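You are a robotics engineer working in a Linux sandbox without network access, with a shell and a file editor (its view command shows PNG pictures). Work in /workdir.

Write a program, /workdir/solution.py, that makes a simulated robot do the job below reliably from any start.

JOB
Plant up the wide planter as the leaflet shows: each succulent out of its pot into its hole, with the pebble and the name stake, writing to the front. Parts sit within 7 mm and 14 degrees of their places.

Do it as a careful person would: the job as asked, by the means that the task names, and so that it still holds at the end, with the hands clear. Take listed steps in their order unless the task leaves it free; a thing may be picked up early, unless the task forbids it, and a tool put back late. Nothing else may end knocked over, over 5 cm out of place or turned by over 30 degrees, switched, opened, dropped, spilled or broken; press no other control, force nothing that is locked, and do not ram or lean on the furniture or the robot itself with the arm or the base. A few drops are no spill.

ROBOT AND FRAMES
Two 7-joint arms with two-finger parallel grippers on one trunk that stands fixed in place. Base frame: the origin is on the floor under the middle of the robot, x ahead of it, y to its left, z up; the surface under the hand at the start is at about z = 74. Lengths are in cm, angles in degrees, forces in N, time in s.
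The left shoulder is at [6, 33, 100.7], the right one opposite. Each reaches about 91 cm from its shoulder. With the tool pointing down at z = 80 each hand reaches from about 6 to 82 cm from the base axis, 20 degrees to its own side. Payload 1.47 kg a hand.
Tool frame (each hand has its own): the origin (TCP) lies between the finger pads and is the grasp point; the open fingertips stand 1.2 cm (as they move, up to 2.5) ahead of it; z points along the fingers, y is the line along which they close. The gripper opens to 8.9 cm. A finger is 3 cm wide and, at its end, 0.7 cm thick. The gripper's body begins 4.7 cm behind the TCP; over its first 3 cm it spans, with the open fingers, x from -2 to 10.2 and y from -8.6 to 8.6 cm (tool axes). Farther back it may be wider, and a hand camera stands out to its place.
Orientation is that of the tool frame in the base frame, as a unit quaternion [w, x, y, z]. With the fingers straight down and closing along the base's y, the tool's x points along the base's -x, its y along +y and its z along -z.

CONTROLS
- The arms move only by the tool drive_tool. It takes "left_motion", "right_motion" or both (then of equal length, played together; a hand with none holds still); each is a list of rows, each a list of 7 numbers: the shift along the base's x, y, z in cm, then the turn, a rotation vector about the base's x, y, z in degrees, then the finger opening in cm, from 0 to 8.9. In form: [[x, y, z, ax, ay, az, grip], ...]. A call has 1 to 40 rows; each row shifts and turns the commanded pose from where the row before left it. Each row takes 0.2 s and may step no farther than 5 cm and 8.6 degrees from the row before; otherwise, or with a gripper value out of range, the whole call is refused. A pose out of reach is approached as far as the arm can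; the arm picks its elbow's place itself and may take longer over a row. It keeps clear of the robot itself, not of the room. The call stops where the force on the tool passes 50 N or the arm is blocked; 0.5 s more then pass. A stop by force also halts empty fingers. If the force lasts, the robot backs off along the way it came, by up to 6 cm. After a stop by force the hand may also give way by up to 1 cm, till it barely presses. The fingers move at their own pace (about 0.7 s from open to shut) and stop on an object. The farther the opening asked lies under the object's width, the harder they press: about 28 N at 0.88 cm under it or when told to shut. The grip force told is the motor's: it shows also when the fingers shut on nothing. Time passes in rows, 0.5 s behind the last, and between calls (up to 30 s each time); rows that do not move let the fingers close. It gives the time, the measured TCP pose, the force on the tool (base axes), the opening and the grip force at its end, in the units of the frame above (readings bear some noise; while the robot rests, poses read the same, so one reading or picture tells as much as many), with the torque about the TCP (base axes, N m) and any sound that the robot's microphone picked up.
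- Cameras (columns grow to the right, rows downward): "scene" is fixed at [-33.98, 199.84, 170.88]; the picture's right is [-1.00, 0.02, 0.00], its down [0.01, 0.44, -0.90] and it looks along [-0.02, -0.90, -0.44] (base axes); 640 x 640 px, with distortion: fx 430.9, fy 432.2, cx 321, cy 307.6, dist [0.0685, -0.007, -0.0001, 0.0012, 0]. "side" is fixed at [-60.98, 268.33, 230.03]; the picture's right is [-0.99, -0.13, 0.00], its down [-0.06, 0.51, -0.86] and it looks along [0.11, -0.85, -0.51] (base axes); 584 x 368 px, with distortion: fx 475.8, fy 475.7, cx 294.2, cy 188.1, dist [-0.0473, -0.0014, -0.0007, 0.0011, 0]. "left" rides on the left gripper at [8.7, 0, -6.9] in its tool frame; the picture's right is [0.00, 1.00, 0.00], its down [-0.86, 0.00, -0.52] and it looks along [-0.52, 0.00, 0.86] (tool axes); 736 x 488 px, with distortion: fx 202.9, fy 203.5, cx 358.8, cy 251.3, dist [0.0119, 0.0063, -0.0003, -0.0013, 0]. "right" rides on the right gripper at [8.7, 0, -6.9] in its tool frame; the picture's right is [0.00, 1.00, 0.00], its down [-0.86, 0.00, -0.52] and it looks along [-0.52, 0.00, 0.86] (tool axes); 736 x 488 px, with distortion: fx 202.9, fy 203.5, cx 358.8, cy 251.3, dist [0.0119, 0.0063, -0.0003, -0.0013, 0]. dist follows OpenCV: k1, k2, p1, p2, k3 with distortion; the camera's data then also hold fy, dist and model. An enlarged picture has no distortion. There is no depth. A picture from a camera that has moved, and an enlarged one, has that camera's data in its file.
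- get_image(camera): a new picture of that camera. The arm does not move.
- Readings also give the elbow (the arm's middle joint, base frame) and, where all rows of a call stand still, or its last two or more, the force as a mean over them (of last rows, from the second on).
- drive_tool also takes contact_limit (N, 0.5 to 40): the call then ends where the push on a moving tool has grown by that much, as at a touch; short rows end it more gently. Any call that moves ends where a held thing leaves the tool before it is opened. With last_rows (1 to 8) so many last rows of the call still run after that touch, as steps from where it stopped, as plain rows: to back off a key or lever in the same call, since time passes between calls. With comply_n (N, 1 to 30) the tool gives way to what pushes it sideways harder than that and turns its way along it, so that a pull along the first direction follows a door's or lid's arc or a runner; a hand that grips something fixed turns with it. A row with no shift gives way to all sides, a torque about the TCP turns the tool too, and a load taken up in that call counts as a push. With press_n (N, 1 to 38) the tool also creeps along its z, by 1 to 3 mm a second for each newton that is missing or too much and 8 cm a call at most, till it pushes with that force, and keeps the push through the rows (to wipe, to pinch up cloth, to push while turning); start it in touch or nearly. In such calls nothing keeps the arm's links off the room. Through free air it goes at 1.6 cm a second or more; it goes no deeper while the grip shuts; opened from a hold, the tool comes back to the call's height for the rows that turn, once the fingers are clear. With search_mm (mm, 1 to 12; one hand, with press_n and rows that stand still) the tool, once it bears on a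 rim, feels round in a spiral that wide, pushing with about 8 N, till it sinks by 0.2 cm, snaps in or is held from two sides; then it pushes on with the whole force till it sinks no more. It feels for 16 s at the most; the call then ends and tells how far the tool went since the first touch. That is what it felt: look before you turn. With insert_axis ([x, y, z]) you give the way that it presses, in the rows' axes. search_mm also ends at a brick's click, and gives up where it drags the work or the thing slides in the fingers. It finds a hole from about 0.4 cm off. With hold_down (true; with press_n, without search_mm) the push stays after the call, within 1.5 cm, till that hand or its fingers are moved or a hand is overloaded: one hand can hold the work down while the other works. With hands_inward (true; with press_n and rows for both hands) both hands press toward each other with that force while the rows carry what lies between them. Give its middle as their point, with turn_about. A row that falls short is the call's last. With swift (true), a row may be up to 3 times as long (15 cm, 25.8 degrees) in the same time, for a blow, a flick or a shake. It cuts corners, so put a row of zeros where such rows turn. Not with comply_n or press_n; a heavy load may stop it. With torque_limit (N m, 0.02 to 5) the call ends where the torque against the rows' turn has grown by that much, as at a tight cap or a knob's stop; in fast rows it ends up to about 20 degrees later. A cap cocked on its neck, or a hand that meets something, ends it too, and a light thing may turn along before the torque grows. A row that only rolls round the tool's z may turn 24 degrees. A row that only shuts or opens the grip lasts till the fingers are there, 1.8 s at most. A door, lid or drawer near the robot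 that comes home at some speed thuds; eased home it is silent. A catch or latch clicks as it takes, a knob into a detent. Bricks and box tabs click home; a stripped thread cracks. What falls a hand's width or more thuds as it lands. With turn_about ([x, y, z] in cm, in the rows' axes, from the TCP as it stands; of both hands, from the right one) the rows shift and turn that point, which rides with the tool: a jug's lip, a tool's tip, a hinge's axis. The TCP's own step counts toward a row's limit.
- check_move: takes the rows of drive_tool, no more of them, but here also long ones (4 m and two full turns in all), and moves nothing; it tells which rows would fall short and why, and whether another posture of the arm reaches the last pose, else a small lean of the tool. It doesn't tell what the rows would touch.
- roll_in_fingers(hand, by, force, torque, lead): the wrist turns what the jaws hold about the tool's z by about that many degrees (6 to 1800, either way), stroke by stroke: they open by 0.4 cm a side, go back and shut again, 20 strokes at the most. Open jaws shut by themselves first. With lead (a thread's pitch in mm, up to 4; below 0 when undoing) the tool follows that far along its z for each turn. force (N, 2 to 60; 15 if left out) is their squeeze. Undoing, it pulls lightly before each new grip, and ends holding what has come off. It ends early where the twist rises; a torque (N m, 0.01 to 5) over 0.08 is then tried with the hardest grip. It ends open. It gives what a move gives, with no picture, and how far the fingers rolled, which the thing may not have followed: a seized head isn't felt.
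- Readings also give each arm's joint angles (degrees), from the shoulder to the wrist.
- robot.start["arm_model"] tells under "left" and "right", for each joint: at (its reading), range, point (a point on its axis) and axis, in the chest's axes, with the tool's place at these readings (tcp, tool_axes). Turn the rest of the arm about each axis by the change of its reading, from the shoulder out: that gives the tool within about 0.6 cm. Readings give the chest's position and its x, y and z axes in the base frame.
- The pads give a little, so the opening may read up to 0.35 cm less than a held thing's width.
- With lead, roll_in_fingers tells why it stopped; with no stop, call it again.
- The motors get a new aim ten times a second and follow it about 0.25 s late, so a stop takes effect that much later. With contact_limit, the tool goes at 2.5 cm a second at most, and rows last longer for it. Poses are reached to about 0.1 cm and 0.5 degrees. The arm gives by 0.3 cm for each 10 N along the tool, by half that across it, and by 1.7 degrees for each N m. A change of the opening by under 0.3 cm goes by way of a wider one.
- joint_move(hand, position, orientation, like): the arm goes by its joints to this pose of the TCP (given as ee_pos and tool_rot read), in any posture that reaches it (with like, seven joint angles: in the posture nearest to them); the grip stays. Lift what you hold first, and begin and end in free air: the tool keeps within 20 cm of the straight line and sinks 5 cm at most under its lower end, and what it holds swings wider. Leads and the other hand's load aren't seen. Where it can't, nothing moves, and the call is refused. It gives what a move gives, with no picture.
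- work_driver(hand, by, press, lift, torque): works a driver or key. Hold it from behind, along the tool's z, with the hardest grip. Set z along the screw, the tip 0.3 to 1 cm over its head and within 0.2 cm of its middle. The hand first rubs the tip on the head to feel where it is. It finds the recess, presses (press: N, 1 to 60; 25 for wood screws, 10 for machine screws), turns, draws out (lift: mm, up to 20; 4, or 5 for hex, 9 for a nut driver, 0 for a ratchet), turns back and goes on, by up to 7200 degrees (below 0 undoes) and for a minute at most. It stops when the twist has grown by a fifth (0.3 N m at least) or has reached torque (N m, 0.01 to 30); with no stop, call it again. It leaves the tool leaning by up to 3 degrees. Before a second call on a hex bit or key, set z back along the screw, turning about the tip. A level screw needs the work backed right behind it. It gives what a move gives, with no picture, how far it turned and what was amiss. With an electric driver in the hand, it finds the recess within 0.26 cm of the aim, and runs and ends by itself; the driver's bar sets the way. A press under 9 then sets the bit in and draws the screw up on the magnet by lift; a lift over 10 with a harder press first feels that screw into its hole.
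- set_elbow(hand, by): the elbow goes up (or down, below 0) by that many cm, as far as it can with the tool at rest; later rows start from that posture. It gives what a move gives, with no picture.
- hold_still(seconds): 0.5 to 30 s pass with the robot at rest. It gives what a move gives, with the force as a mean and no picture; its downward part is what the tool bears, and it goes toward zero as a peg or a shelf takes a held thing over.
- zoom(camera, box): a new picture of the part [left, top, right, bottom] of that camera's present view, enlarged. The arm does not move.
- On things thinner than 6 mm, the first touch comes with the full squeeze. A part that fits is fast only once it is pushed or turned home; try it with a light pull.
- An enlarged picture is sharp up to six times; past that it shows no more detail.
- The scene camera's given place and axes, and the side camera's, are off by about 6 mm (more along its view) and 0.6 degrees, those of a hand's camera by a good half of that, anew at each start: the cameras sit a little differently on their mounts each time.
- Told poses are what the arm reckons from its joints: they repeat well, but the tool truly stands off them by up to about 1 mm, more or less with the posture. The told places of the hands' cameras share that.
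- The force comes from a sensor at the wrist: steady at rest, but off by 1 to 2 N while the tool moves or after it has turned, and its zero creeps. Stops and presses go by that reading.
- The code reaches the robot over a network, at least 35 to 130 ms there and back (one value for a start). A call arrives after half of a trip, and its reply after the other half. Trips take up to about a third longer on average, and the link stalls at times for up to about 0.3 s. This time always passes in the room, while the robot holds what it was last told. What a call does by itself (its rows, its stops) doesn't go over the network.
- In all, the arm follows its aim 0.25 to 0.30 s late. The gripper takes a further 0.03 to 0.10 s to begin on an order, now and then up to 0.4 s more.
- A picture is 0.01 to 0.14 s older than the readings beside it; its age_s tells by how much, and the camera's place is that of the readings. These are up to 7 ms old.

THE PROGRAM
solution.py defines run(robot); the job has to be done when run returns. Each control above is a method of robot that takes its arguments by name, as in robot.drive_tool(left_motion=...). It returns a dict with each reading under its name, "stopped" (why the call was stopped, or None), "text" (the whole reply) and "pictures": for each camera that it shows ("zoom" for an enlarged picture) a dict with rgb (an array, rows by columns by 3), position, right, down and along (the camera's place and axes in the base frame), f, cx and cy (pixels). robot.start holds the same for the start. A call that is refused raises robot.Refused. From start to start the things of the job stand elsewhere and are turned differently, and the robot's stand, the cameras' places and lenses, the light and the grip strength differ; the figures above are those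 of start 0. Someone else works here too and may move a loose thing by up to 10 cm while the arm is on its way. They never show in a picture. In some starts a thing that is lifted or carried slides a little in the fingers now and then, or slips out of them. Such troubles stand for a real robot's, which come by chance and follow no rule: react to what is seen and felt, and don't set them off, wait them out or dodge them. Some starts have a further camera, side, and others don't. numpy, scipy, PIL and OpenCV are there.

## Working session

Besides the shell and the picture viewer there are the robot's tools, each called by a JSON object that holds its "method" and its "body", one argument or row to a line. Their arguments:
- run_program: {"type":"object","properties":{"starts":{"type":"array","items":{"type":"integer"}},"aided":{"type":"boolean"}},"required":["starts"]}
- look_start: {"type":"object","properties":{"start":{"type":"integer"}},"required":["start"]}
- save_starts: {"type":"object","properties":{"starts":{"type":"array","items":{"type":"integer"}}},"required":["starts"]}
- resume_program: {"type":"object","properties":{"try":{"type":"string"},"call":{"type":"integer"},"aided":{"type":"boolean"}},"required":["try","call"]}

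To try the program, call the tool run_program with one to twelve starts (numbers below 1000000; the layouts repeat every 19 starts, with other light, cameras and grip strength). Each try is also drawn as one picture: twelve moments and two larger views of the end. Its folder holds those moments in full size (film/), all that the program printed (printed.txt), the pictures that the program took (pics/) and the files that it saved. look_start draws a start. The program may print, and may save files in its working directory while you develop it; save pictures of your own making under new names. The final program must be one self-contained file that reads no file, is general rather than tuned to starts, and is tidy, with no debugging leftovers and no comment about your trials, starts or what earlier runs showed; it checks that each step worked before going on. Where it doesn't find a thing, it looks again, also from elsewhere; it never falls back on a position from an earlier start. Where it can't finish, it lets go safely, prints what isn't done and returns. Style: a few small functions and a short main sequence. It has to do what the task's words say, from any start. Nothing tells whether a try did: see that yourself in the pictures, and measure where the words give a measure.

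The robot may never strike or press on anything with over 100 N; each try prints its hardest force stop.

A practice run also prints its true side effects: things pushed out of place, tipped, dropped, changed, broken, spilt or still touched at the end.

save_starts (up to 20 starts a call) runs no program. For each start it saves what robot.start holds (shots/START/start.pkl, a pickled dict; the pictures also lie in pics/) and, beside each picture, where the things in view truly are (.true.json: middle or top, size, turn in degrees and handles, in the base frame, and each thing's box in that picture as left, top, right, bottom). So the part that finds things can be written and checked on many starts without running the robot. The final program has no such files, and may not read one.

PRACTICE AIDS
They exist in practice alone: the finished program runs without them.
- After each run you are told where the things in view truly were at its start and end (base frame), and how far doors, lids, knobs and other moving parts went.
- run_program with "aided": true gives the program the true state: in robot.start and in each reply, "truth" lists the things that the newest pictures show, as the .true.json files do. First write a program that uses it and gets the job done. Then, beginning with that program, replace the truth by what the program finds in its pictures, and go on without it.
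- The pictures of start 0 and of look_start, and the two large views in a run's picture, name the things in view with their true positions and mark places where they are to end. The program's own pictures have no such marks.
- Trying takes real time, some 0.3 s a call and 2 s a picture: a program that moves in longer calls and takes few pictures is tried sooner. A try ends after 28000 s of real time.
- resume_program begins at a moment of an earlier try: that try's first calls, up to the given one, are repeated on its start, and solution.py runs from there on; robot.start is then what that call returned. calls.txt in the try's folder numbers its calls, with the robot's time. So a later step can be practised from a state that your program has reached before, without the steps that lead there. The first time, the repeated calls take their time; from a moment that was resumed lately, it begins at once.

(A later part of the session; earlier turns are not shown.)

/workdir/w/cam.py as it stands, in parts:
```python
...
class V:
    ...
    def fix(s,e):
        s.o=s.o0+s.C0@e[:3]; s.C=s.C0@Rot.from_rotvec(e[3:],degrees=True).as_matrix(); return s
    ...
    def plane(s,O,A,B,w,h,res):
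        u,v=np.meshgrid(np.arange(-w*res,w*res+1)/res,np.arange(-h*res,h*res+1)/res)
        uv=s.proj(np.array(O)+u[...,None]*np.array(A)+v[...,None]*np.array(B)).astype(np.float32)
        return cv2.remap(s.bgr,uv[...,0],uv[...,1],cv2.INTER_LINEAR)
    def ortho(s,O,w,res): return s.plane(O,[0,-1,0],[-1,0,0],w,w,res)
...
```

View /tmp/m.png

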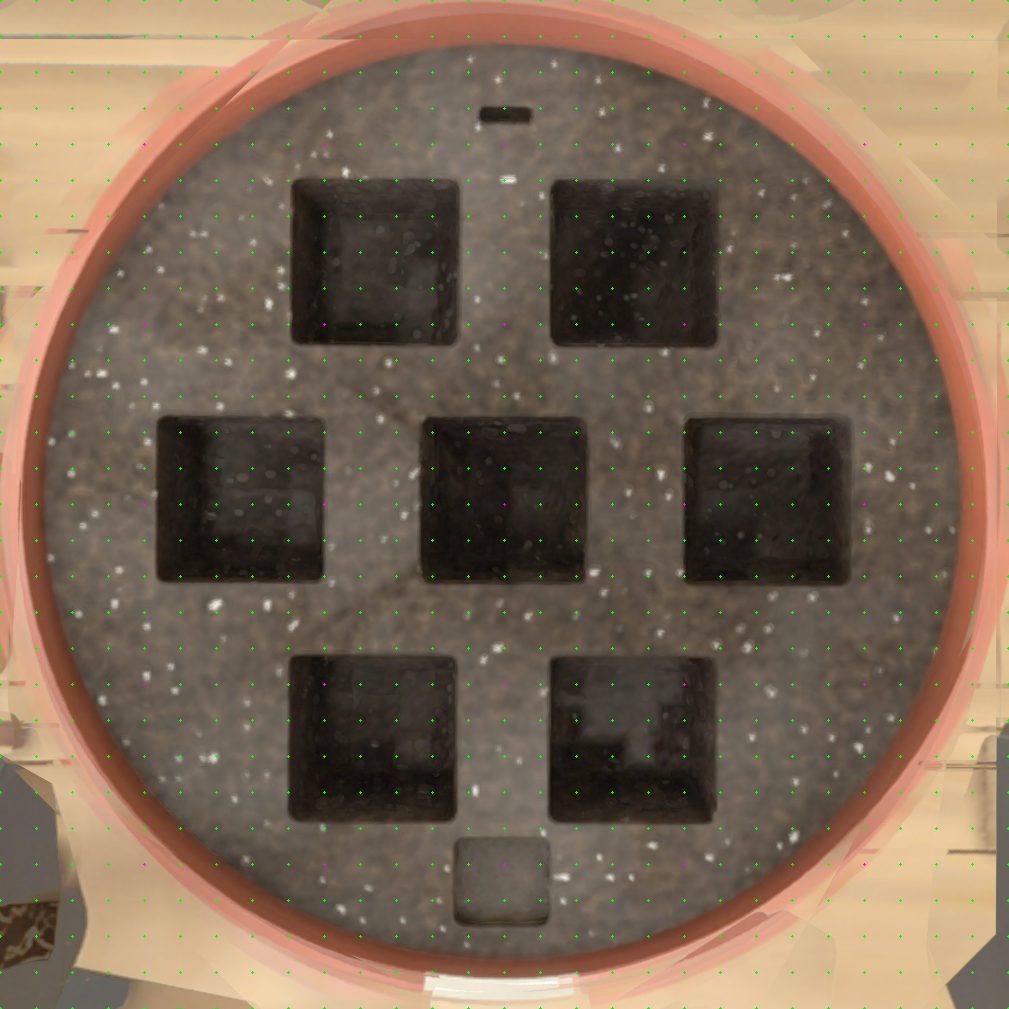

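```bash
cd /workdir/w; cat > fing.py <<'E'
import pickle,numpy as np,cv2
from scipy.spatial.transform import Rotation as Rot
for s in range(19):
    d=pickle.load(open(f'../shots/{s}/start.pkl','rb'));o=[]
    for h in ('left','right'):
        p=d['pictures'][h];q=d[h+'_tool_rot'];R=Rot.from_quat([*q[1:],q[0]]).as_matrix()
        K=np.array([[p['f'],0,p['cx']],[0,p['fy'],p['cy']],[0,0,1]]);K2=np.array([[600,0,400],[0,600,100],[0,0,1.]])
        m=cv2.initUndistortRectifyMap(K,p['dist'],None,K2,(800,500),cv2.CV_32F)
        im=cv2.remap(p['rgb'],*m,cv2.INTER_CUBIC);cv2.imwrite(f'/tmp/f{s}{h[0]}.png',im[...,::-1])
        o.append(((R.T@(p['position']-d[h+'_ee_pos'])).round(2).tolist(),(R.T@p['along']).round(3).tolist(),p['f'],p['fy'],p['cx'],p['cy']))
    if s<5:print(s,o)
E
python3 fing.py; cat > t.py <<'E'
from cam import *
x=np.load('mount0.npy');D='../runs/004_start0/pics/'
L=[V(D+'%03d_zoom.png'%n).fix(x[:6]) for n in (59,61,64,66,69,72,74)]
ims=[]
for z in (81.3,81.6,81.9,82.2):
    ims.append(np.mean([v.ortho([46.8,-6.5,z],3,40) for v in L],0))
L=[V(D+'%03d_zoom.png'%n).fix(x[:6]) for n in (76,79,81,84,86)]
im2=[]
for z in (80.1,80.4,80.7,81.0):
    im2.append(np.mean([v.ortho([64.4,15.7,z],3,40) for v in L],0))
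cv2.imwrite('/tmp/m.png',np.vstack([np.hstack(ims),np.hstack(im2)*2]))
E
python3 t.py
```

```text
0 [([8.65, -0.02, -6.93], [-0.517, 0.001, 0.856], 202.9, 203.5, 358.8, 251.3), ([8.63, -0.01, -6.96], [-0.517, 0.0, 0.856], 202.9, 203.5, 358.8, 251.3)]
1 [([8.63, 0.01, -6.89], [-0.518, 0.0, 0.855], 202.9, 203.5, 358.8, 251.3), ([8.59, 0.0, -6.96], [-0.518, -0.0, 0.856], 202.9, 203.5, 358.8, 251.3)]
2 [([8.67, 0.01, -6.94], [-0.517, -0.001, 0.856], 202.9, 203.5, 358.8, 251.3), ([8.65, 0.01, -6.97], [-0.517, -0.002, 0.856], 202.9, 203.5, 358.8, 251.3)]
3 [([8.66, -0.05, -6.91], [-0.516, 0.001, 0.857], 202.9, 203.5, 358.8, 251.3), ([8.67, -0.05, -6.94], [-0.517, 0.0, 0.856], 202.9, 203.5, 358.8, 251.3)]
4 [([8.72, 0.02, -6.92], [-0.518, 0.001, 0.856], 202.9, 203.5, 358.8, 251.3), ([8.68, 0.03, -6.95], [-0.517, -0.0, 0.856], 202.9, 203.5, 358.8, 251.3)][ WARN:0@0.833] global loadsave.cpp:1063 imwrite_ Unsupported depth image for selected encoder is fallbacked to CV_8U.
```

View /tmp/m.png

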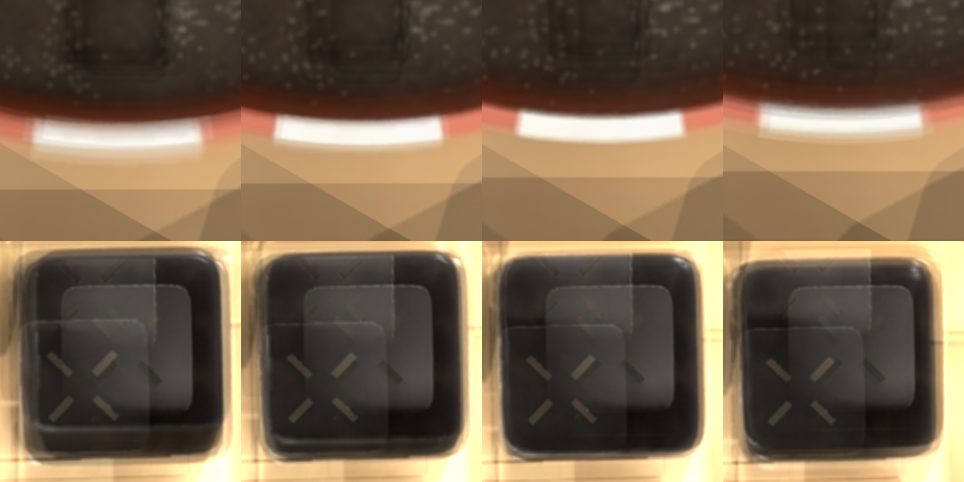

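```bash
cd /workdir/w; cat > t.py <<'E'
from cam import *
x=np.load('mount0.npy');D='../runs/004_start0/pics/'
a=V(D+'052_right.png').fix(x[6:12]);b=V(D+'055_right.png').fix(x[6:12]);c=V(D+'090_left.png').fix(x[:6])
def grid(im,w,h,res,O,st=10):
    for k in range(-w,w+1):
        if (O[0]+O[2]*k)%st==0: cv2.line(im,(int((k+w)*res),0),(int((k+w)*res),2000),(0,255,0),1);cv2.putText(im,str(O[0]+O[2]*k),(int((k+w)*res)+2,10),0,.4,(255,0,0))
    for k in range(-h,h+1):
        if (O[1]+O[3]*k)%st==0: cv2.line(im,(0,int((k+h)*res)),(2000,int((k+h)*res)),(0,255,0),1);cv2.putText(im,str(O[1]+O[3]*k),(2,int((k+h)*res)-2),0,.4,(255,0,0))
    return im
i1=grid(c.plane([62,30,74],[0,-1,0],[-1,0,0],40,45,6),40,45,6,(30,62,-1,-1))
i2=grid(a.plane([62,-40,74],[0,-1,0],[-1,0,0],40,45,6),40,45,6,(-40,62,-1,-1))
i3=grid(b.plane([98,-25,115],[0,-1,0],[0,0,-1],50,45,6),50,45,6,(-25,115,-1,-1))
cv2.imwrite('/tmp/m.png',np.hstack([i1,i2,i3]))
import json,glob
for s in range(19):
    for f in glob.glob(f'../shots/{s}/pics/*.true.json')[:1]:
        T={t['name']:t for t in json.load(open(f))['things']}
        print(s,[(t['name'],t['centre'],t['size'],t['yaw']) for n,t in T.items() if 'leaflet' in n or not any(k in n for k in ('pot','sedum','ghost','aeon','aloe','eche','sene','stake','pebble','planter'))],end='; ')
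E
python3 t.py
```

```text
0 []; 1 []; 2 []; 3 []; 4 [('greenhouse roof board', [60.0, -30.5, 56.3], [26.0, 33.0, 1.7], -90.0)]; 5 []; 6 []; 7 []; 8 []; 9 []; 10 []; 11 []; 12 []; 13 []; 14 []; 15 []; 16 []; 17 []; 18 []; 
```

View /tmp/m.png

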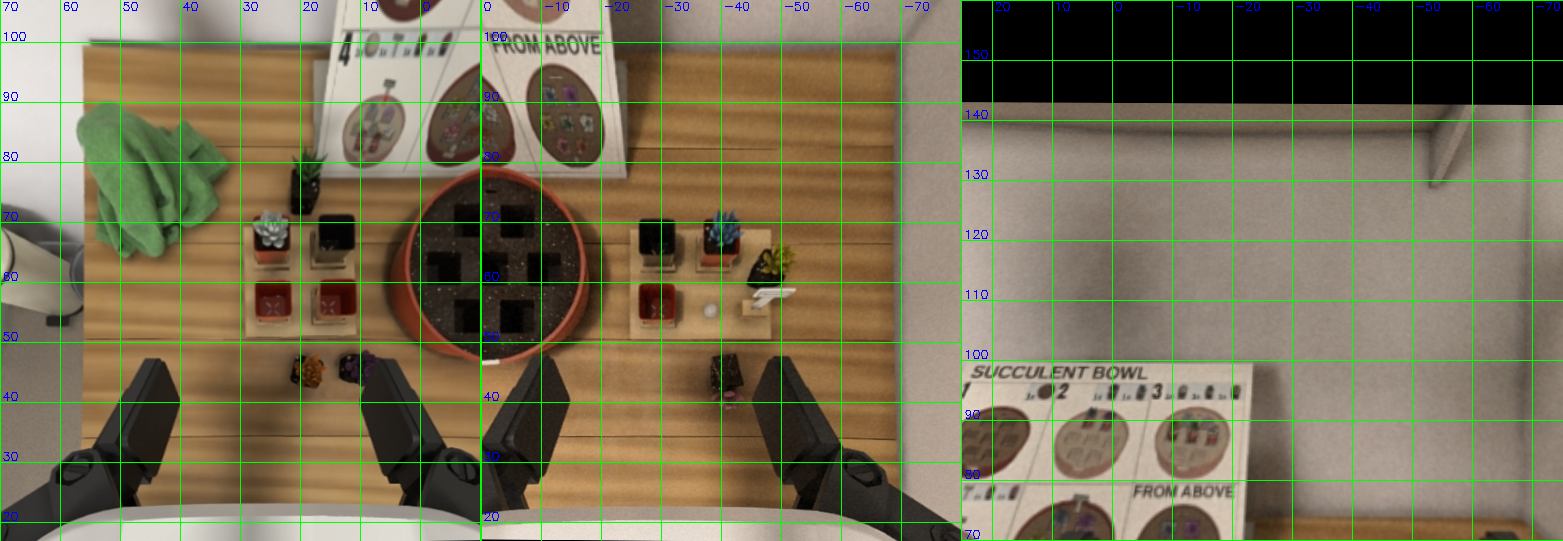

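```bash
mkdir -p /workdir/w/src; cd /workdir/w/src; cat > a_core.py <<'E'
"""Plants up the succulent bowl as its leaflet shows.

Lengths are in cm and angles in degrees; a pose is a 4 x 4 matrix in the base frame.
"""
import itertools

import cv2
import numpy as np
from scipy import ndimage
from scipy.optimize import least_squares, linear_sum_assignment, minimize
from scipy.spatial import cKDTree
from scipy.spatial.transform import Rotation

BENCH = 74.0
X, Y, Z = np.eye(3)


class Trouble(Exception):
    """A step did not work."""


# ---------------------------------------------------------------- geometry

def pose(shift=(0, 0, 0), turn=(0, 0, 0)):
    """A pose from a position and a rotation vector."""
    out = np.eye(4)
    out[:3, :3] = cv2.Rodrigues(np.radians(np.asarray(turn, float)))[0]
    out[:3, 3] = shift
    return out


def spin(axis, angle):
    return pose(turn=np.multiply(axis, angle))


def raised(frame, height):
    return pose(height * Z) @ frame


def carry(frame, points):
    """Points given in a frame, seen from outside it."""
    return np.asarray(points) @ frame[:3, :3].T + frame[:3, 3]


def unit(v):
    return v / np.maximum(np.linalg.norm(v, axis=-1, keepdims=True), 1e-9)


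def distance(a, b):
    return np.linalg.norm(np.subtract(a, b), axis=-1)


def angle_between(a, b):
    return np.degrees(np.arccos(np.clip((unit(a) * unit(b)).sum(-1), -1, 1)))


def bearing(v):
    return np.degrees(np.arctan2(v[..., 1], v[..., 0]))


def heading(angle):
    return spin(Z, angle)[:3, 0]


def wrap(angle, period=360):
    return (angle + period / 2) % period - period / 2


def swing(a, b):
    """The shortest rotation vector that takes direction a to direction b."""
    return unit(np.cross(a, b)) * angle_between(a, b)


def turn_between(a, b):
    """The rotation vector, in base axes, that takes pose a to pose b."""
    return Rotation.from_matrix(b[:3, :3] @ a[:3, :3].T).as_rotvec(degrees=True)


def grid(*axes):
    return np.stack(np.meshgrid(*axes, indexing="ij"), -1)


def ring(radius, z, count=12):
    return np.array([radius * heading(360 * k / count) + z * Z for k in range(count)])


E
cat > b_arm.py <<'E'
# ---------------------------------------------------------------- arms

DOWN = spin(Y, 180)
UPPER_ARM, FOREARM, FOREARM_BEND, WRIST_OFFSET, HAND = 29.8, 35.1, 12.7, 7.6, 24.7
OPEN = 8.8
CLEAR_HEIGHT = BENCH + 18


def tool_pose(position, yaw, lean=(0, 0, 0)):
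    """The tool pointing down, turned about the vertical and then leant by a rotation vector."""
    return pose(position, lean) @ spin(Z, yaw) @ DOWN


class Arm:
    """One arm with its gripper and its camera."""

    def __init__(self, robot, name):
        self.robot, self.name = robot, name
        self.side = 1 if name == "left" else -1
        self.shoulder = np.add(robot.start["chest position"], robot.start["arm_model"][name]["point"][1])
        self.home = tool_pose(self.shoulder + [32, 0, -2], 180, -15 * Y)
        self.grip = OPEN
        self.read(robot.start)
        self.lens = robot.start["pictures"][name]
        self.mount = np.linalg.inv(self.tool) @ camera_pose(self.lens)
        self.mount_error = np.eye(4)
        self.tint = np.zeros(2)

    def read(self, reply):
        w, *xyz = reply[self.name + "_tool_rot"]
        self.tool = pose(reply[self.name + "_ee_pos"], Rotation.from_quat([*xyz, w]).as_rotvec(degrees=True))
        self.opening = reply[self.name + "_opening"]
        self.force = np.array(reply[self.name + "_force"])
        self.joints = np.array(reply[self.name + "_joint angles"])
        return reply

    def posture(self, tools):
        """Stretch, wrist bend and wrist roll that the tool poses need with the elbow up."""
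        tools = np.reshape(tools, (-1, 4, 4))
        along = tools[:, :3, 2]
        flange = tools[:, :3, 3] - HAND * along - self.shoulder
        outward = unit(flange * [1, 1, 0])
        for _ in range(5):
            wrist = flange - WRIST_OFFSET * outward
            stretch = np.linalg.norm(wrist, axis=1)
            cosine = (stretch ** 2 + FOREARM ** 2 - UPPER_ARM ** 2) / (2 * stretch * FOREARM)
            dip = np.arccos(np.clip(cosine, -1, 1)) - np.arcsin(wrist[:, 2] / stretch) + np.radians(FOREARM_BEND)
            forearm = unit(wrist * [1, 1, 0]) * np.cos(dip)[:, None] - Z * np.sin(dip)[:, None]
            outward = unit(forearm - along * (forearm * along).sum(1, keepdims=True))
        roll = bearing(np.einsum("nij,ni->nj", tools[:, :3, :3], outward))
        bend = angle_between(forearm, along) * np.where(angle_between(outward * [1, 1, 0], wrist * [1, 1, 0]) < 100, 1, -1)
        return stretch, bend, roll

    def strain(self, tools):
        """How awkward each tool pose is: about 0 when easy, infinite when out of reach."""
        stretch, bend, roll = self.posture(tools)
        cost = np.maximum(stretch - 58, 0) / 5 + np.maximum(35 - bend, 0) / 20 + np.maximum(abs(roll) - 100, 0) / 40
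        return np.where((stretch < 63.3) & (stretch > 15) & (bend > 15) & (abs(roll) < 150), cost, np.inf)

    def coordinates(self, tool):
        """Position, lean and yaw, the yaw counted so that the wrist never passes its stop."""
        lean = swing(-Z, tool[:3, 2])
        yaw = bearing(-(pose(turn=-lean) @ tool)[:3, 0])
        middle = bearing(tool[:3, 3] - HAND * tool[:3, 2] - self.shoulder) + 180 + self.posture(tool)[2][0]
        return np.r_[tool[:3, 3], lean, middle + wrap(yaw - middle)]

    def path(self, stops, step):
        """Tool poses, one a row, along straight lines through the stops."""
        corners = [self.coordinates(tool) for tool in stops]
        tools = [stops[0]]
        for a, b in zip(corners, corners[1:]):
            turn = distance(a[3:6], b[3:6]) + abs(a[6] - b[6])
            count = int(max(distance(a[:3], b[:3]) / step, turn / min(8, 4 * step))) + 1
            tools += [tool_pose(c[:3], c[6], c[3:6]) for c in np.linspace(a, b, count + 1)[1:]]
        return tools

    def drive(self, rows, **options):
        """Plays the rows; tells whether they ran to their end."""
        for first in range(0, len(rows), 40):
            motion = [[*map(float, row), float(self.grip)] for row in rows[first:first + 40]]
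            reply = self.read(self.robot.drive_tool(**{self.name + "_motion": motion}, **options))
            if reply["stopped"]:
                return False
        return True

    def move(self, *stops, step=4.0, **options):
        """Moves through the stops; tells whether the tool arrived."""
        tools = self.path([self.tool, *stops], step)
        rows = [np.r_[b[:3, 3] - a[:3, 3], turn_between(a, b)] for a, b in zip(tools, tools[1:])]
        return (self.drive(rows, **options) and distance(self.tool[:3, 3], stops[-1][:3, 3]) < 0.6
                and np.linalg.norm(turn_between(self.tool, stops[-1])) < 3)

    def travel(self, goal, height=CLEAR_HEIGHT, step=4.0):
        """Goes up to the height, across, and down to the goal."""
        over = [raised(tool, max(height - tool[2, 3], 0)) for tool in (self.tool, goal)]
        return self.move(*over, goal, step=step)

    def set_grip(self, opening):
        self.grip = min(opening, OPEN)
        self.drive([np.zeros(6)])

    def park(self):
        """Goes out of the other arm's way and brings the elbow back up."""
        if distance(self.tool[:3, 3], self.home[:3, 3]) > 1:
            self.travel(self.home)
            if abs(self.joints[2]) > 25 or distance(self.tool[:3, 3], self.home[:3, 3]) > 1:
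                *xyz, w = Rotation.from_matrix(self.home[:3, :3]).as_quat().tolist()
                self.read(self.robot.joint_move(hand=self.name, position=self.home[:3, 3].tolist(),
                                                orientation=[w, *xyz], like=[0, -45, 0, 165, 0, 45, 0]))

    def viewpoint(self, target, eye):
        """A reachable tool pose that sees the target past the fingers, the camera as near to eye as it gets."""
        outward = unit((eye - self.shoulder) * [1, 1, 0])
        now = self.posture(self.tool)[2]
        for back in range(0, 40, 2):
            tools = np.array([tool_pose(eye - back * outward, yaw, lean * np.cross(outward, Z))
                              for yaw in range(0, 360, 15) for lean in (0, 10, 20, 30, 40, 50)])
            tools = tools @ pose(-self.mount[:3, 3])
            sight = (np.linalg.inv(tools @ self.mount) @ np.r_[target, 1])[:, :3]
            aside = angle_between(sight * [0.7, 1, 1], np.array([0, -0.25, 1]))
            cost = self.strain(tools) + (aside / 25) ** 2 + abs(self.posture(tools)[2] - now) / 150
            cost[aside > 28] = np.inf
            if np.isfinite(cost.min()):
                return tools[cost.argmin()]
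        raise Trouble("no place to look from")

    def snap(self, target=None, radius=10):
        """A picture of the whole view, or enlarged to what lies within the radius of the target."""
        size = np.array(self.lens["rgb"].shape[1::-1])
        middle, half = size / 2, size / 2
        if target is not None:
            sight = carry(np.linalg.inv(self.tool @ self.mount @ self.mount_error), target)
            half = half * np.clip(self.lens["f"] * radius / sight[2] / half[1], 1 / 6, 1)
            middle = np.clip(self.lens["f"] * sight[:2] / sight[2] + [self.lens["cx"], self.lens["cy"]], half, size - half)
        box = np.r_[middle - half, middle + half].round().astype(int).tolist()
        return View(self.robot.zoom(camera=self.name, box=box)["pictures"]["zoom"], self)

    def look(self, target, offset, radius):
        """Pictures the target from the given offset; its x counts away from the shoulder."""
        outward = spin(Z, bearing(target - self.shoulder))
        self.grip = OPEN
        self.travel(self.viewpoint(target, target + carry(outward, offset)))
        return self.snap(target, radius)


E
cat > ../collect.py <<'E'
def camera_pose(picture):
    axes = Rotation.from_matrix(np.array([picture["right"], picture["down"], picture["along"]]).T)
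    return pose(picture["position"], axes.as_rotvec(degrees=True))
LOG = []
class View:
    def __init__(self, pic, arm):
        LOG.append(dict(tag=TAG[0], arm=arm.name, tool=arm.tool, opening=arm.opening, joints=arm.joints, post=[float(x[0]) for x in arm.posture(arm.tool)]))
TAG = ['']
def run(robot):
    import pickle
    arms = [Arm(robot, 'left'), Arm(robot, 'right')]
    T = {t['name']: t for t in robot.start['truth']}
    z0 = robot.zoom
    class P:
        def __getattr__(s, k):
            def f(**kw):
                r = getattr(robot, k)(**kw)
                T.update({t['name']: t for t in r.get('truth', [])})
                if r['stopped'] or 'out of reach' in r['text'] or k == 'joint_move': print(k, TAG, r['stopped'], [l[-90:] for l in r['text'].split('\n') if 'reach' in l])
                return r
            return f
    for a in arms: a.robot = P()
    for a in arms:
        a.park(); TAG[0] = 'home'; a.snap()
    c = np.array(T['wide planter']['centre']); c[2] = 80.6
    for a in arms:
        TAG[0] = 'cal'
        for off in ([-16, -12, 22], [-16, 12, 22], [0, 12, 20], [0, -12, 20], [-2, 0, 28]):
            a.look(c, off, 14.5)
        TAG[0] = 'leaflet'
        a.look(c + [27, 0, 5], [-25, 0, 22], 20)
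        TAG[0] = 'side'
        s = c + [-2, 31 * a.side, -3]
        for off in ([-18, 0, 28], [-4, 14, 28], [-4, -14, 28], [8, 0, 28]):
            a.look(s, off, 22)
        for n, t in list(T.items()):
            if any(k in n for k in ('pot', 'planter', 'leaflet', 'board')) or (t['centre'][1] - c[1]) * a.side < 0 or abs(t['centre'][2] - 78) > 3 or t['centre'][0]<30: continue
            TAG[0] = n
            s = np.array([*t['centre'][:2], 78])
            for off in ([-9, 13, 22], [-9, -13, 22], [7, 0, 22]):
                a.look(s, off, 9)
        a.park()
    pickle.dump((LOG, T), open('log.pkl', 'wb'))
E
cd /workdir; cat w/src/a_core.py w/src/b_arm.py w/collect.py > solution.py; python3 - <<'E'
import pickle,sys
sys.path.insert(0,'/workdir')
from solution import *
class R: pass
for s in (0,3,4,9):
    r=R(); r.start=pickle.load(open(f'/workdir/shots/{s}/start.pkl','rb'))
    for h in ('left','right'):
        a=Arm(r,h); print(a.joints,np.ravel(a.posture(a.tool)).round(1),a.coordinates(a.tool).round(0),a.coordinates(a.home).round(0),np.ravel(a.posture(a.home)).round(1))
a=Arm(r,'right')
print(np.ravel(a.posture(tool_pose([60.62,-37.71,96.64],135)@spin(Y,15))), '[-5.8, 7.4, 4.5, 111.5, -13.9, 51.0, 51.7]')
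E
```

```text
[  32.5   -6.5    9.   106.6    1.    79.7 -138.6] [  48.5   79.8 -137.8] [ 39.   3. 107.   0.  -0.   0.   0.] [ 38.  33.  99.   0. -15.   0. 180.] [27.  54.2 -0. ]
[-75.  -19.6  52.5 121.4  16.2  71.7 150.6] [  42.4   69.4 -164.2] [ 46. -44. 101.  -0.   0.   0.   0.] [ 38. -33.  99.   0. -15.   0. 180.] [27.  54.2 -0. ]
[-53.1 -14.6   8.1 108.2   2.   86.1 134.7] [ 47.9  86.1 136.5] [ 35.  61. 111.   0.  -0.   0. 360.] [ 38.  33.  99.   0. -15.   0. 180.] [27.  54.2 -0. ]
[  63.2  -26.   -34.5  117.4  -14.4   84.6 -147.1] [ 44.   82.5 161.1] [ 41. -21. 109.   0.  -0.   0. 360.] [ 38. -33.  99.   0. -15.   0. 180.] [27.  54.2 -0. ]
[-48.8 -15.4   9.2 113.9   2.5  81.3 139.7] [ 45.7  81.3 142. ] [ 38.  58. 108.   0.  -0.   0. 360.] [ 38.  33.  99.   0. -15.   0. 180.] [27.  54.2 -0. ]
[ 114.9  -37.8  -88.6  101.6  -38.3   81.6 -146.8] [ 49.4  70.2 174.1] [ 56. -28. 100.   0.  -0.   0. 360.] [ 38. -33.  99.   0. -15.   0. 180.] [27.  54.2 -0. ]
[   5.6    4.9   23.5  104.1   -2.    71.4 -150.4] [  49.4   71.4 -151.9] [ 50.   9. 101.   0.   0.  -0.   0.] [ 38.  33.  99.   0. -15.   0. 180.] [27.  54.2 -0. ]
[-66.4 -36.5   5.4 132.3   3.2  84.1 117.6] [  37.8   84.  -121.3] [ 21. -58. 107.   0.  -0.   0.   0.] [ 38. -33.  99.   0. -15.   0. 180.] [27.  54.2 -0. ]
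[ 46.5383474   50.75695767 -51.03654875] [-5.8, 7.4, 4.5, 111.5, -13.9, 51.0, 51.7]
```

```bash
cd /workdir; python3 - <<'E'
p='w/src/b_arm.py';s=open(p).read()
s=s.replace("""        middle = bearing(tool[:3, 3] - HAND * tool[:3, 2] - self.shoulder) + 180 + self.posture(tool)[2][0]
""","""        roll = self.side * self.joints[6] if tool is self.tool else self.posture(tool)[2][0]
        middle = bearing(tool[:3, 3] - HAND * tool[:3, 2] - self.shoulder) + 180 + roll
""")
open(p,'w').write(s)
E
cat w/src/a_core.py w/src/b_arm.py w/collect.py > solution.py
```

```text
(no output)
```

{"method": "run_program", "body": {
  "starts": [9,5],
  "aided": true
}}

```text
start 9: the program ran to its end; ended at 194 s after 107 calls; force stops 0; side effects: none; picture: runs/005_start9/film.png
truly, at the start (base frame, cm): white ghost plant middle [74.0, 20.7, 79.4], turned -90.0 degrees; coppertone sedum middle [82.3, 22.8, 78.2], turned 51.0 degrees; purple aeonium middle [56.6, 20.1, 78.2], turned -156.0 degrees; dwarf aloe middle [62.1, 28.1, 78.6], turned 42.0 degrees; pink echeveria middle [53.0, -44.4, 76.3], turned 85.0 degrees; blue chalk senecio middle [67.8, -59.0, 78.5], turned -83.0 degrees; golden sedum middle [54.7, -51.4, 76.1], turned -7.0 degrees; name stake middle [65.2, -49.5, 79.7], turned -90.0 degrees; river pebble middle [65.0, -43.0, 76.0], turned -90.0 degrees; dwarf aloe nursery pot middle [65.0, 11.5, 77.8], turned -90.0 degrees; purple aeonium nursery pot middle [65.0, 20.5, 77.8], turned -90.0 degrees; four-pot board middle [69.5, 16.0, 75.1], turned -90.0 degrees; coppertone sedum nursery pot middle [74.0, 11.5, 77.8], turned -90.0 degrees; white ghost plant nursery pot middle [74.0, 20.5, 77.8], turned -90.0 degrees; wide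 planter middle [69.5, -11.5, 77.9], turned -90.0 degrees
truly, at the end (base frame, cm): white ghost plant middle [74.0, 20.7, 79.4], turned -90.0 degrees; coppertone sedum middle [82.3, 22.8, 78.2], turned 51.0 degrees; purple aeonium middle [56.6, 20.1, 78.2], turned -156.0 degrees; dwarf aloe middle [62.1, 28.1, 78.6], turned 42.0 degrees; pink echeveria middle [53.0, -44.4, 76.3], turned 85.0 degrees; blue chalk senecio middle [67.8, -59.0, 78.5], turned -83.0 degrees; golden sedum middle [54.7, -51.4, 76.1], turned -7.0 degrees; name stake middle [65.2, -49.5, 79.7], turned -90.0 degrees; river pebble middle [65.0, -43.0, 76.0], turned -90.0 degrees; golden sedum nursery pot middle [65.0, -34.5, 77.8], turned -90.0 degrees; purple aeonium nursery pot middle [65.0, 20.5, 77.8], turned -90.0 degrees; three-pot board middle [69.5, -41.5, 75.7], turned -90.0 degrees; dwarf aloe nursery pot middle [65.0, 11.5, 77.8], turned -90.0 degrees; pink echeveria nursery pot middle [74.0, -34.5, 77.8], turned -90.0 degrees; blue chalk senecio nursery pot middle [74.0, -43.5, 77.8], turned -90.0 degrees; four-pot board middle [69.5, 16.0, 75.1], turned -90.0 degrees
joint_move ['green t-shirt'] None []

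start 5: the program ran to its end; ended at 199 s after 106 calls; force stops 0; side effects: none; picture: runs/005_start5/film.png
truly, at the start (base frame, cm): white ghost plant middle [63.8, 41.4, 79.4], turned -88.0 degrees; coppertone sedum middle [45.2, 35.2, 78.2], turned -56.0 degrees; purple aeonium middle [71.3, 40.3, 78.2], turned 112.0 degrees; dwarf aloe middle [49.9, 22.5, 76.2], turned -107.0 degrees; pink echeveria middle [44.5, -36.7, 76.2], turned 30.0 degrees; blue chalk senecio middle [61.3, -37.0, 78.5], turned -104.0 degrees; golden sedum middle [55.6, -7.5, 78.6], turned 98.0 degrees; name stake middle [55.2, -29.5, 79.7], turned -90.0 degrees; river pebble middle [55.9, -24.4, 76.0], turned 167.0 degrees; dwarf aloe nursery pot middle [55.3, 31.9, 77.8], turned -88.0 degrees; golden sedum nursery pot middle [55.0, -14.5, 77.8], turned -90.0 degrees; wide planter middle [59.5, 8.5, 77.9], turned -90.0 degrees; purple aeonium nursery pot middle [54.9, 40.9, 77.8], turned -88.0 degrees; three-pot board middle [59.5, -21.5, 75.7], turned -90.0 degrees; pink echeveria nursery pot middle [64.0, -14.5, 77.8], turned -90.0 degrees; blue chalk senecio nursery pot middle [64.0, -23.5, 77.8], turned -90.0 degrees
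truly, at the end (base frame, cm): white ghost plant middle [63.8, 41.4, 79.4], turned -88.0 degrees; coppertone sedum middle [45.2, 35.2, 78.2], turned -56.0 degrees; purple aeonium middle [71.3, 40.3, 78.2], turned 112.0 degrees; dwarf aloe middle [49.9, 22.5, 76.2], turned -107.0 degrees; pink echeveria middle [44.5, -36.7, 76.2], turned 30.0 degrees; blue chalk senecio middle [61.3, -37.0, 78.5], turned -104.0 degrees; golden sedum middle [55.6, -7.5, 78.6], turned 98.0 degrees; name stake middle [55.2, -29.5, 79.7], turned -90.0 degrees; river pebble middle [55.9, -24.4, 76.0], turned 167.0 degrees; dwarf aloe nursery pot middle [55.3, 31.9, 77.8], turned -88.0 degrees; purple aeonium nursery pot middle [54.9, 40.9, 77.8], turned -88.0 degrees; four-pot board middle [59.6, 36.5, 75.1], turned -88.0 degrees; golden sedum nursery pot middle [55.0, -14.5, 77.8], turned -90.0 degrees; coppertone sedum nursery pot middle [64.2, 32.2, 77.8], turned -88.0 degrees; three-pot board middle [59.5, -21.5, 75.7], turned -90.0 degrees; white ghost plant nursery pot middle [63.9, 41.2, 77.8], turned -88.0 degrees
drive_tool ['pink echeveria'] stopped in row 10 (right hand): the arm was blocked; the commanded pose is now the measured one []
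drive_tool ['pink echeveria'] stopped in row 5 (right hand): the arm was blocked; the commanded pose is now the measured one []
```

```bash
cd /workdir; ls runs runs/*start9; python3 - <<'E'
import pickle,glob,numpy as np
L,T=pickle.load(open(glob.glob('/workdir/runs/*start9/log.pkl')[-1],'rb'))
for l in L[:34]: print(l['tag'][:6],l['arm'][0],l['tool'][:3,3].round(0),l['joints'].round(0).astype(int),np.round(l['post']))
E
```

```text
runs:
002_start0
003_start0
004_start0
005_start5
005_start9

runs/005_start9:
calls.txt
film
film.png
log.pkl
pics
printed.txt
solution.py
home l [38. 33. 99.] [-24 -47  20 154  20  57 -16] [27. 54.  0.]
home r [ 38. -33.  99.] [ -1 -44   1 155   0  54   0] [27. 54.  0.]
cal l [54. -6. 95.] [  1  20  42 107 -18  39 -55] [ 48.  37. -69.]
cal l [59.  0. 95.] [ 22  18  12 104 -10  39  84] [49. 39. 80.]
cal l [70. -3. 91.] [ 18  44  17  71 -17  48  38] [59. 46. 30.]
cal l [ 59. -17.  91.] [ 24  44  28  75 -26  47  12] [58. 44. -1.]
cal l [63. -8. 99.] [ 16  33  27  78 -19  53  16] [58. 52.  6.]
leafle l [ 73.  -9. 100.] [ 28  39   6  74 -16  29  88] [59. 28. 84.]
side l [50. 15. 99.] [ 21 -12   3 133  -5  40 102] [ 37.  40. 103.]
side l [67. 25. 99.] [11 28 -6 75  3 77 96] [58. 77. 97.]
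side l [57. 14. 97.] [  6   8  15 109  -2  53 -38] [ 48.  53. -40.]
side l [70. 24. 98.] [  0  29  11  80  -5  62 -34] [ 57.  62. -38.]
white  l [64. 28. 92.] [ 11  18  -6 105   0  48  65] [49. 48. 67.]
white  l [62. 17. 92.] [  1  17  16 107  -4  47 -57] [ 48.  47. -61.]
white  l [74. 22. 92.] [ 8 39  3 73 -2 58 -4] [59. 58. -5.]
copper l [72. 31. 91.] [ 11  26 -10  98   4  36  45] [51. 36. 49.]
copper l [70. 18. 91.] [  2  26  13  98  -6  36 -43] [ 51.  36. -49.]
copper l [82. 24. 90.] [ 6 50  2 60 -1 50 -8] [62. 50. -8.]
purple l [46. 29. 92.] [ 10 -16  -4 144  -4  42  55] [32. 41. 54.]
purple l [44. 17. 92.] [ 34 -16 -12 144  -3  42 -51] [ 32.  42. -55.]
purple l [59. 26. 93.] [ 25  15 -19 105   6  61 -56] [ 49.  61. -53.]
dwarf  l [51. 35. 92.] [ 23  -7 -25 135  -6  42  63] [37. 42. 60.]
dwarf  l [51. 24. 92.] [ 42  -7 -31 134  -3  42 -62] [ 37.  42. -66.]
dwarf  l [63. 34. 93.] [ 32  26 -40  95  18  66 -58] [ 52.  64. -46.]
green  l [72. 44. 91.] [ 32  42 -54  91  43  47  26] [53. 38. 53.]
green  l [72. 31. 91.] [ 28  31 -32  96  27  40 -60] [ 52.  36. -45.]
green  l [83. 41. 91.] [  8  60 -34  49  34  59 -34] [ 63.  55. -21.]
cal r [ 58. -19.  95.] [-13   2  28 124  -8  35  96] [ 42.  35. -95.]
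cal r [ 55. -12.  95.] [-10   1  32 126   6  34 -87] [41. 35. 88.]
cal r [69. -8. 93.] [  2  39  29  75 -19  61 -74] [58. 59. 84.]
cal r [ 66. -19.  94.] [10 30  4 82 -2 69 45] [ 57.  69. -43.]
cal r [ 62.  -9. 100.] [ 16  12   9 104  -5  44  42] [ 49.  45. -40.]
leafle r [ 73.  -8. 101.] [23 28 -2 84 -5 39 99] [  56.   39. -100.]
side r [ 52. -31.  99.] [ 14 -16 -10 136 -11  40 101] [ 36.  39. -98.]
```

```bash
cd /workdir; python3 - <<'E'
p='w/src/b_arm.py';s=open(p).read()
s=s.replace("""        return np.where((stretch < 63.3) & (stretch > 15) & (bend > 15) & (abs(roll) < 150), cost, np.inf)
""","""        outline = np.reshape(tools, (-1, 4, 4))[:, 1] @ np.c_[HAND_OUTLINE, np.ones(len(HAND_OUTLINE))].T
        over_bench = (self.side * (outline - self.bench_end)).max(1) < 0
        return np.where((stretch < 63.3) & (stretch > 20) & (bend > 15) & (abs(roll) < 150) & over_bench, cost, np.inf)
""")
s=s.replace("""        self.tint = np.zeros(2)
""","""        self.tint = np.zeros(2)
        self.bench_end = self.side * np.inf
""")
s=s.replace("""CLEAR_HEIGHT = BENCH + 18
""","""CLEAR_HEIGHT = BENCH + 18
HAND_OUTLINE = np.vstack([grid([-2, 2], [-8.6, 8.6], [-5]).reshape(-1, 3), grid([11], [-4, 4], [-5, -11]).reshape(-1, 3),
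                          ring(5.5, 1), ring(7, -HAND - 5)])
""")
open(p,'w').write(s)
p='w/collect.py';s=open(p).read()
s=s.replace("""    for a in arms:
        TAG[0] = 'cal'""","""    for a in arms:
        a.bench_end = c[1] + 62 * a.side
        TAG[0] = 'cal'""").replace("'board'))","'board', 'shirt'))")
open(p,'w').write(s)
E
cat w/src/a_core.py w/src/b_arm.py w/collect.py > solution.py; cat >> solution.py <<'E'
def run(robot):
    import pickle
    L, R = arms = [Arm(robot, 'left'), Arm(robot, 'right')]
    for a in arms: a.park()
    L.travel(tool_pose([40, 8, 88], 90))
    R.travel(tool_pose([40, -12, 96], 270, 40*X))
    R.move(tool_pose([40, -11, 87], 270, 70*X))
    for g in (8.8, 6.5, 4.4, 2.4, 0.3):
        L.set_grip(g); L.set_grip(g); print(L.opening, L.tool.round(2).tolist()); R.snap(np.array([40, 8, 92]), 9)
        LOG[-1]['other'] = (L.tool, L.opening)
    L.set_grip(6.5); L.move(tool_pose([38, 10, 88], 180))
    R.snap(np.array([40, 8, 96]), 16); LOG[-1]['other'] = (L.tool, L.opening)
    L.move(tool_pose([40, 14, 88], 270))
    R.snap(np.array([40, 8, 96]), 16); LOG[-1]['other'] = (L.tool, L.opening)
    pickle.dump(LOG, open('log.pkl', 'wb'))
    R.move(tool_pose([40, -12, 96], 270, 40*X)); R.park()
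    def tr(n):
        r = robot.get_image(camera='left'); print([(t['centre'], t['yaw'], t['tilt'], t['foot_top_z']) for t in r['truth'] if t['name'] == n])
    # purple into a hole, a little off
    L.grip = 6.8; L.travel(tool_pose([45.6, 11.9, 82.2], 86)); L.set_grip(0); print(L.opening)
    L.travel(tool_pose([66.1+.3, -10.1, 90.5], 186, -10*Y*0), 95); print(L.tool[:3, 3]); tr('purple aeonium')
    ok = L.move(tool_pose([66.1+.3, -10.1, 81], 186), contact_limit=4, step=1); print(ok, L.tool[:3, 3], L.force); tr('purple aeonium')
    L.set_grip(6.3); L.move(raised(L.tool, 10)); tr('purple aeonium'); L.park()
    # stake
    R.grip = 6.5; R.travel(tool_pose([55.35, -44.5, 84.4], 180)); R.set_grip(0); print(R.opening); tr('name stake')
    R.travel(tool_pose([70.2+.4, -6.5, 92], 180), 97); print(R.tool[:3, 3]); tr('name stake'); R.snap(np.array([70.2, -6.5, 84]), 5)
    ok = R.move(tool_pose([70.2+.4, -6.5, 84], 180), contact_limit=4, step=1); print(ok, R.tool[:3, 3], R.force); tr('name stake')
    R.set_grip(6.3); R.move(raised(R.tool, 8)); tr('name stake')
    R.grip = 3.6; R.travel(tool_pose([55, -38, 77.6], 90)); R.set_grip(0); print(R.opening, R.force); tr('river pebble')
    R.travel(tool_pose([48.9, -6.5, 86], 180), 94)
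    ok = R.move(tool_pose([48.9, -6.5, 80], 180), contact_limit=4, step=1); print(ok, R.tool[:3, 3], R.force); tr('river pebble')
    R.set_grip(3.3); R.move(raised(R.tool, 10)); tr('river pebble'); R.snap(np.array([59.5, -6.5, 81]), 12)
E
```

```text
(no output)
```

{"method": "run_program", "body": {
  "starts": [0],
  "aided": true
}}

```text
start 0: the program ran to its end; ended at 95 s after 58 calls; force stops 0; side effects: none; picture: runs/006_start0/film.png
truly, at the start (base frame, cm): white ghost plant middle [64.2, 24.8, 79.4], turned -89.0 degrees; coppertone sedum middle [45.3, 19.5, 78.2], turned -105.0 degrees; purple aeonium middle [45.6, 11.9, 78.2], turned -94.0 degrees; dwarf aloe middle [72.9, 19.7, 78.6], turned 90.0 degrees; pink echeveria middle [43.6, -40.2, 76.4], turned -83.0 degrees; blue chalk senecio middle [63.9, -38.6, 79.7], turned -90.0 degrees; golden sedum middle [60.5, -46.1, 79.1], turned 161.0 degrees; name stake middle [55.2, -44.5, 79.7], turned -90.0 degrees; river pebble middle [55.0, -38.0, 76.0], turned -90.0 degrees; golden sedum nursery pot middle [55.0, -29.5, 77.8], turned -90.0 degrees; blue chalk senecio nursery pot middle [64.0, -38.5, 77.8], turned -90.0 degrees; three-pot board middle [59.5, -36.5, 75.7], turned -90.0 degrees; pink echeveria nursery pot middle [64.0, -29.5, 77.8], turned -90.0 degrees; dwarf aloe nursery pot middle [55.4, 15.5, 77.8], turned -89.0 degrees; wide planter middle [59.5, -6.5, 77.9], turned -90.0 degrees; purple aeonium nursery pot middle [55.3, 24.5, 77.8], turned -89.0 degrees
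truly, at the end (base frame, cm): white ghost plant middle [64.2, 24.8, 79.4], turned -89.0 degrees; coppertone sedum middle [45.4, 25.1, 78.2], turned -114.0 degrees; purple aeonium middle [63.7, -7.1, 84.8], turned -8.0 degrees; dwarf aloe middle [72.9, 19.7, 78.6], turned 90.0 degrees; pink echeveria middle [43.6, -40.2, 76.4], turned -83.0 degrees; blue chalk senecio middle [63.9, -38.6, 79.7], turned -90.0 degrees; golden sedum middle [60.5, -46.1, 79.1], turned 161.0 degrees; name stake middle [74.0, -0.6, 74.1], turned 5.0 degrees; river pebble middle [49.0, -6.5, 81.2], turned 0.0 degrees; wide planter middle [59.5, -6.5, 77.9], turned -90.0 degrees; dwarf aloe nursery pot middle [55.4, 15.5, 77.8], turned -89.0 degrees; golden sedum nursery pot middle [55.0, -29.5, 77.8], turned -90.0 degrees; purple aeonium nursery pot middle [55.3, 24.5, 77.8], turned -89.0 degrees; coppertone sedum nursery pot middle [64.4, 15.7, 77.8], turned -89.0 degrees; pink echeveria nursery pot middle [64.0, -29.5, 77.8], turned -90.0 degrees; four-pot board middle [59.9, 20.1, 75.1], turned -89.0 degrees
8.87 [[-0.0, -1.0, -0.0, 40.06], [-1.0, -0.0, 0.0, 8.0], [-0.0, 0.0, -1.0, 88.07], [0.0, 0.0, 0.0, 1.0]]
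6.48 [[-0.0, -1.0, -0.0, 40.06], [-1.0, -0.0, 0.0, 8.0], [-0.0, 0.0, -1.0, 88.07], [0.0, 0.0, 0.0, 1.0]]
4.41 [[-0.0, -1.0, -0.0, 40.06], [-1.0, -0.0, 0.0, 8.0], [-0.0, 0.0, -1.0, 88.07], [0.0, 0.0, 0.0, 1.0]]
2.39 [[-0.0, -1.0, -0.0, 40.06], [-1.0, -0.0, 0.0, 8.0], [-0.0, 0.0, -1.0, 88.07], [0.0, 0.0, 0.0, 1.0]]
0.21 [[-0.0, -1.0, -0.0, 40.06], [-1.0, -0.0, 0.0, 8.0], [-0.0, 0.0, -1.0, 88.07], [0.0, 0.0, 0.0, 1.0]]
5.21
[63.16 -6.71 94.97]
[([63.1, -6.7, 90.9], -9.0, 0, [86.8, 95.1])]
False [64.18 -7.78 90.26] [-0.5 -0.2 -0.3]
[([64.2, -7.8, 86.3], -4.0, 1, [82.1, 90.5])]
[([63.7, -7.1, 84.8], -8.0, 0, [80.6, 88.9])]
4.41
[([55.2, -44.5, 79.7], -90.0, 3, [74.9, 84.5])]
[70.14 -7.43 96.95]
[([70.1, -7.5, 92.4], -90.0, 3, [87.6, 97.2])]
False [70.48 -7.02 90.01] [ 0.1 -0.1  0.4]
[([70.4, -7.1, 85.4], -90.0, 3, [80.6, 90.2])]
[([74.0, -0.6, 74.1], 5.0, 90, [74.0, 74.3])]
2.39 [ 1.  -0.4 -0.4]
[([55.0, -38.0, 76.0], -90.0, 0, [74.9, 77.1])]
False [48.99 -6.51 83.09] [-0.3 -0.3  1. ]
[([49.1, -6.5, 81.6], 0.0, 0, [80.5, 82.7])]
[([49.0, -6.5, 81.2], 0.0, 0, [80.1, 82.3])]
```

```bash
cd /workdir/w; tail -n +6 ../runs/006_start0/printed.txt | head -8; cat > t.py <<'E'
from cam import *
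import pickle
x=np.load('mount0.npy');D='../runs/006_start0/'
L=pickle.load(open(D+'log.pkl','rb'));fs=sorted(glob.glob(D+'pics/*zoom.png'))
ims=[]
for k,(l,f) in enumerate(zip(L,fs)):
    v=V(f).fix(x[6:12]);T,o=l['other'];A=T[:3,1] if k!=5 else T[:3,0]
    w,h,res,c=(10,8,24,-4) if k<5 else (15,12,16,-8)
    im=v.plane(T[:3,3]+c*T[:3,2],A,T[:3,2],w,h,res);im=(255*(im/255)**.6).astype(np.uint8)
    for i in range(-w,w+1):
        for j in range(-h,h+1): cv2.circle(im,((i+w)*res,(j+h)*res),1 if i%5 or (j+c)%5 else 3,(0,255,0) if i or j+c else (0,0,255),-1)
    cv2.putText(im,str(o),(3,15),0,.5,(0,0,255));ims.append(im)
ims+=[cv2.resize(cv2.imread(f),(481,385)) for f in fs[7:9]]
cv2.imwrite('/tmp/m.png',np.vstack([np.hstack(ims[i:i+3]) for i in (0,3,6)]))
E
python3 t.py
```

```text
5.21
[63.16 -6.71 94.97]
[([63.1, -6.7, 90.9], -9.0, 0, [86.8, 95.1])]
False [64.18 -7.78 90.26] [-0.5 -0.2 -0.3]
[([64.2, -7.8, 86.3], -4.0, 1, [82.1, 90.5])]
[([63.7, -7.1, 84.8], -8.0, 0, [80.6, 88.9])]
4.41
[([55.2, -44.5, 79.7], -90.0, 3, [74.9, 84.5])]
```

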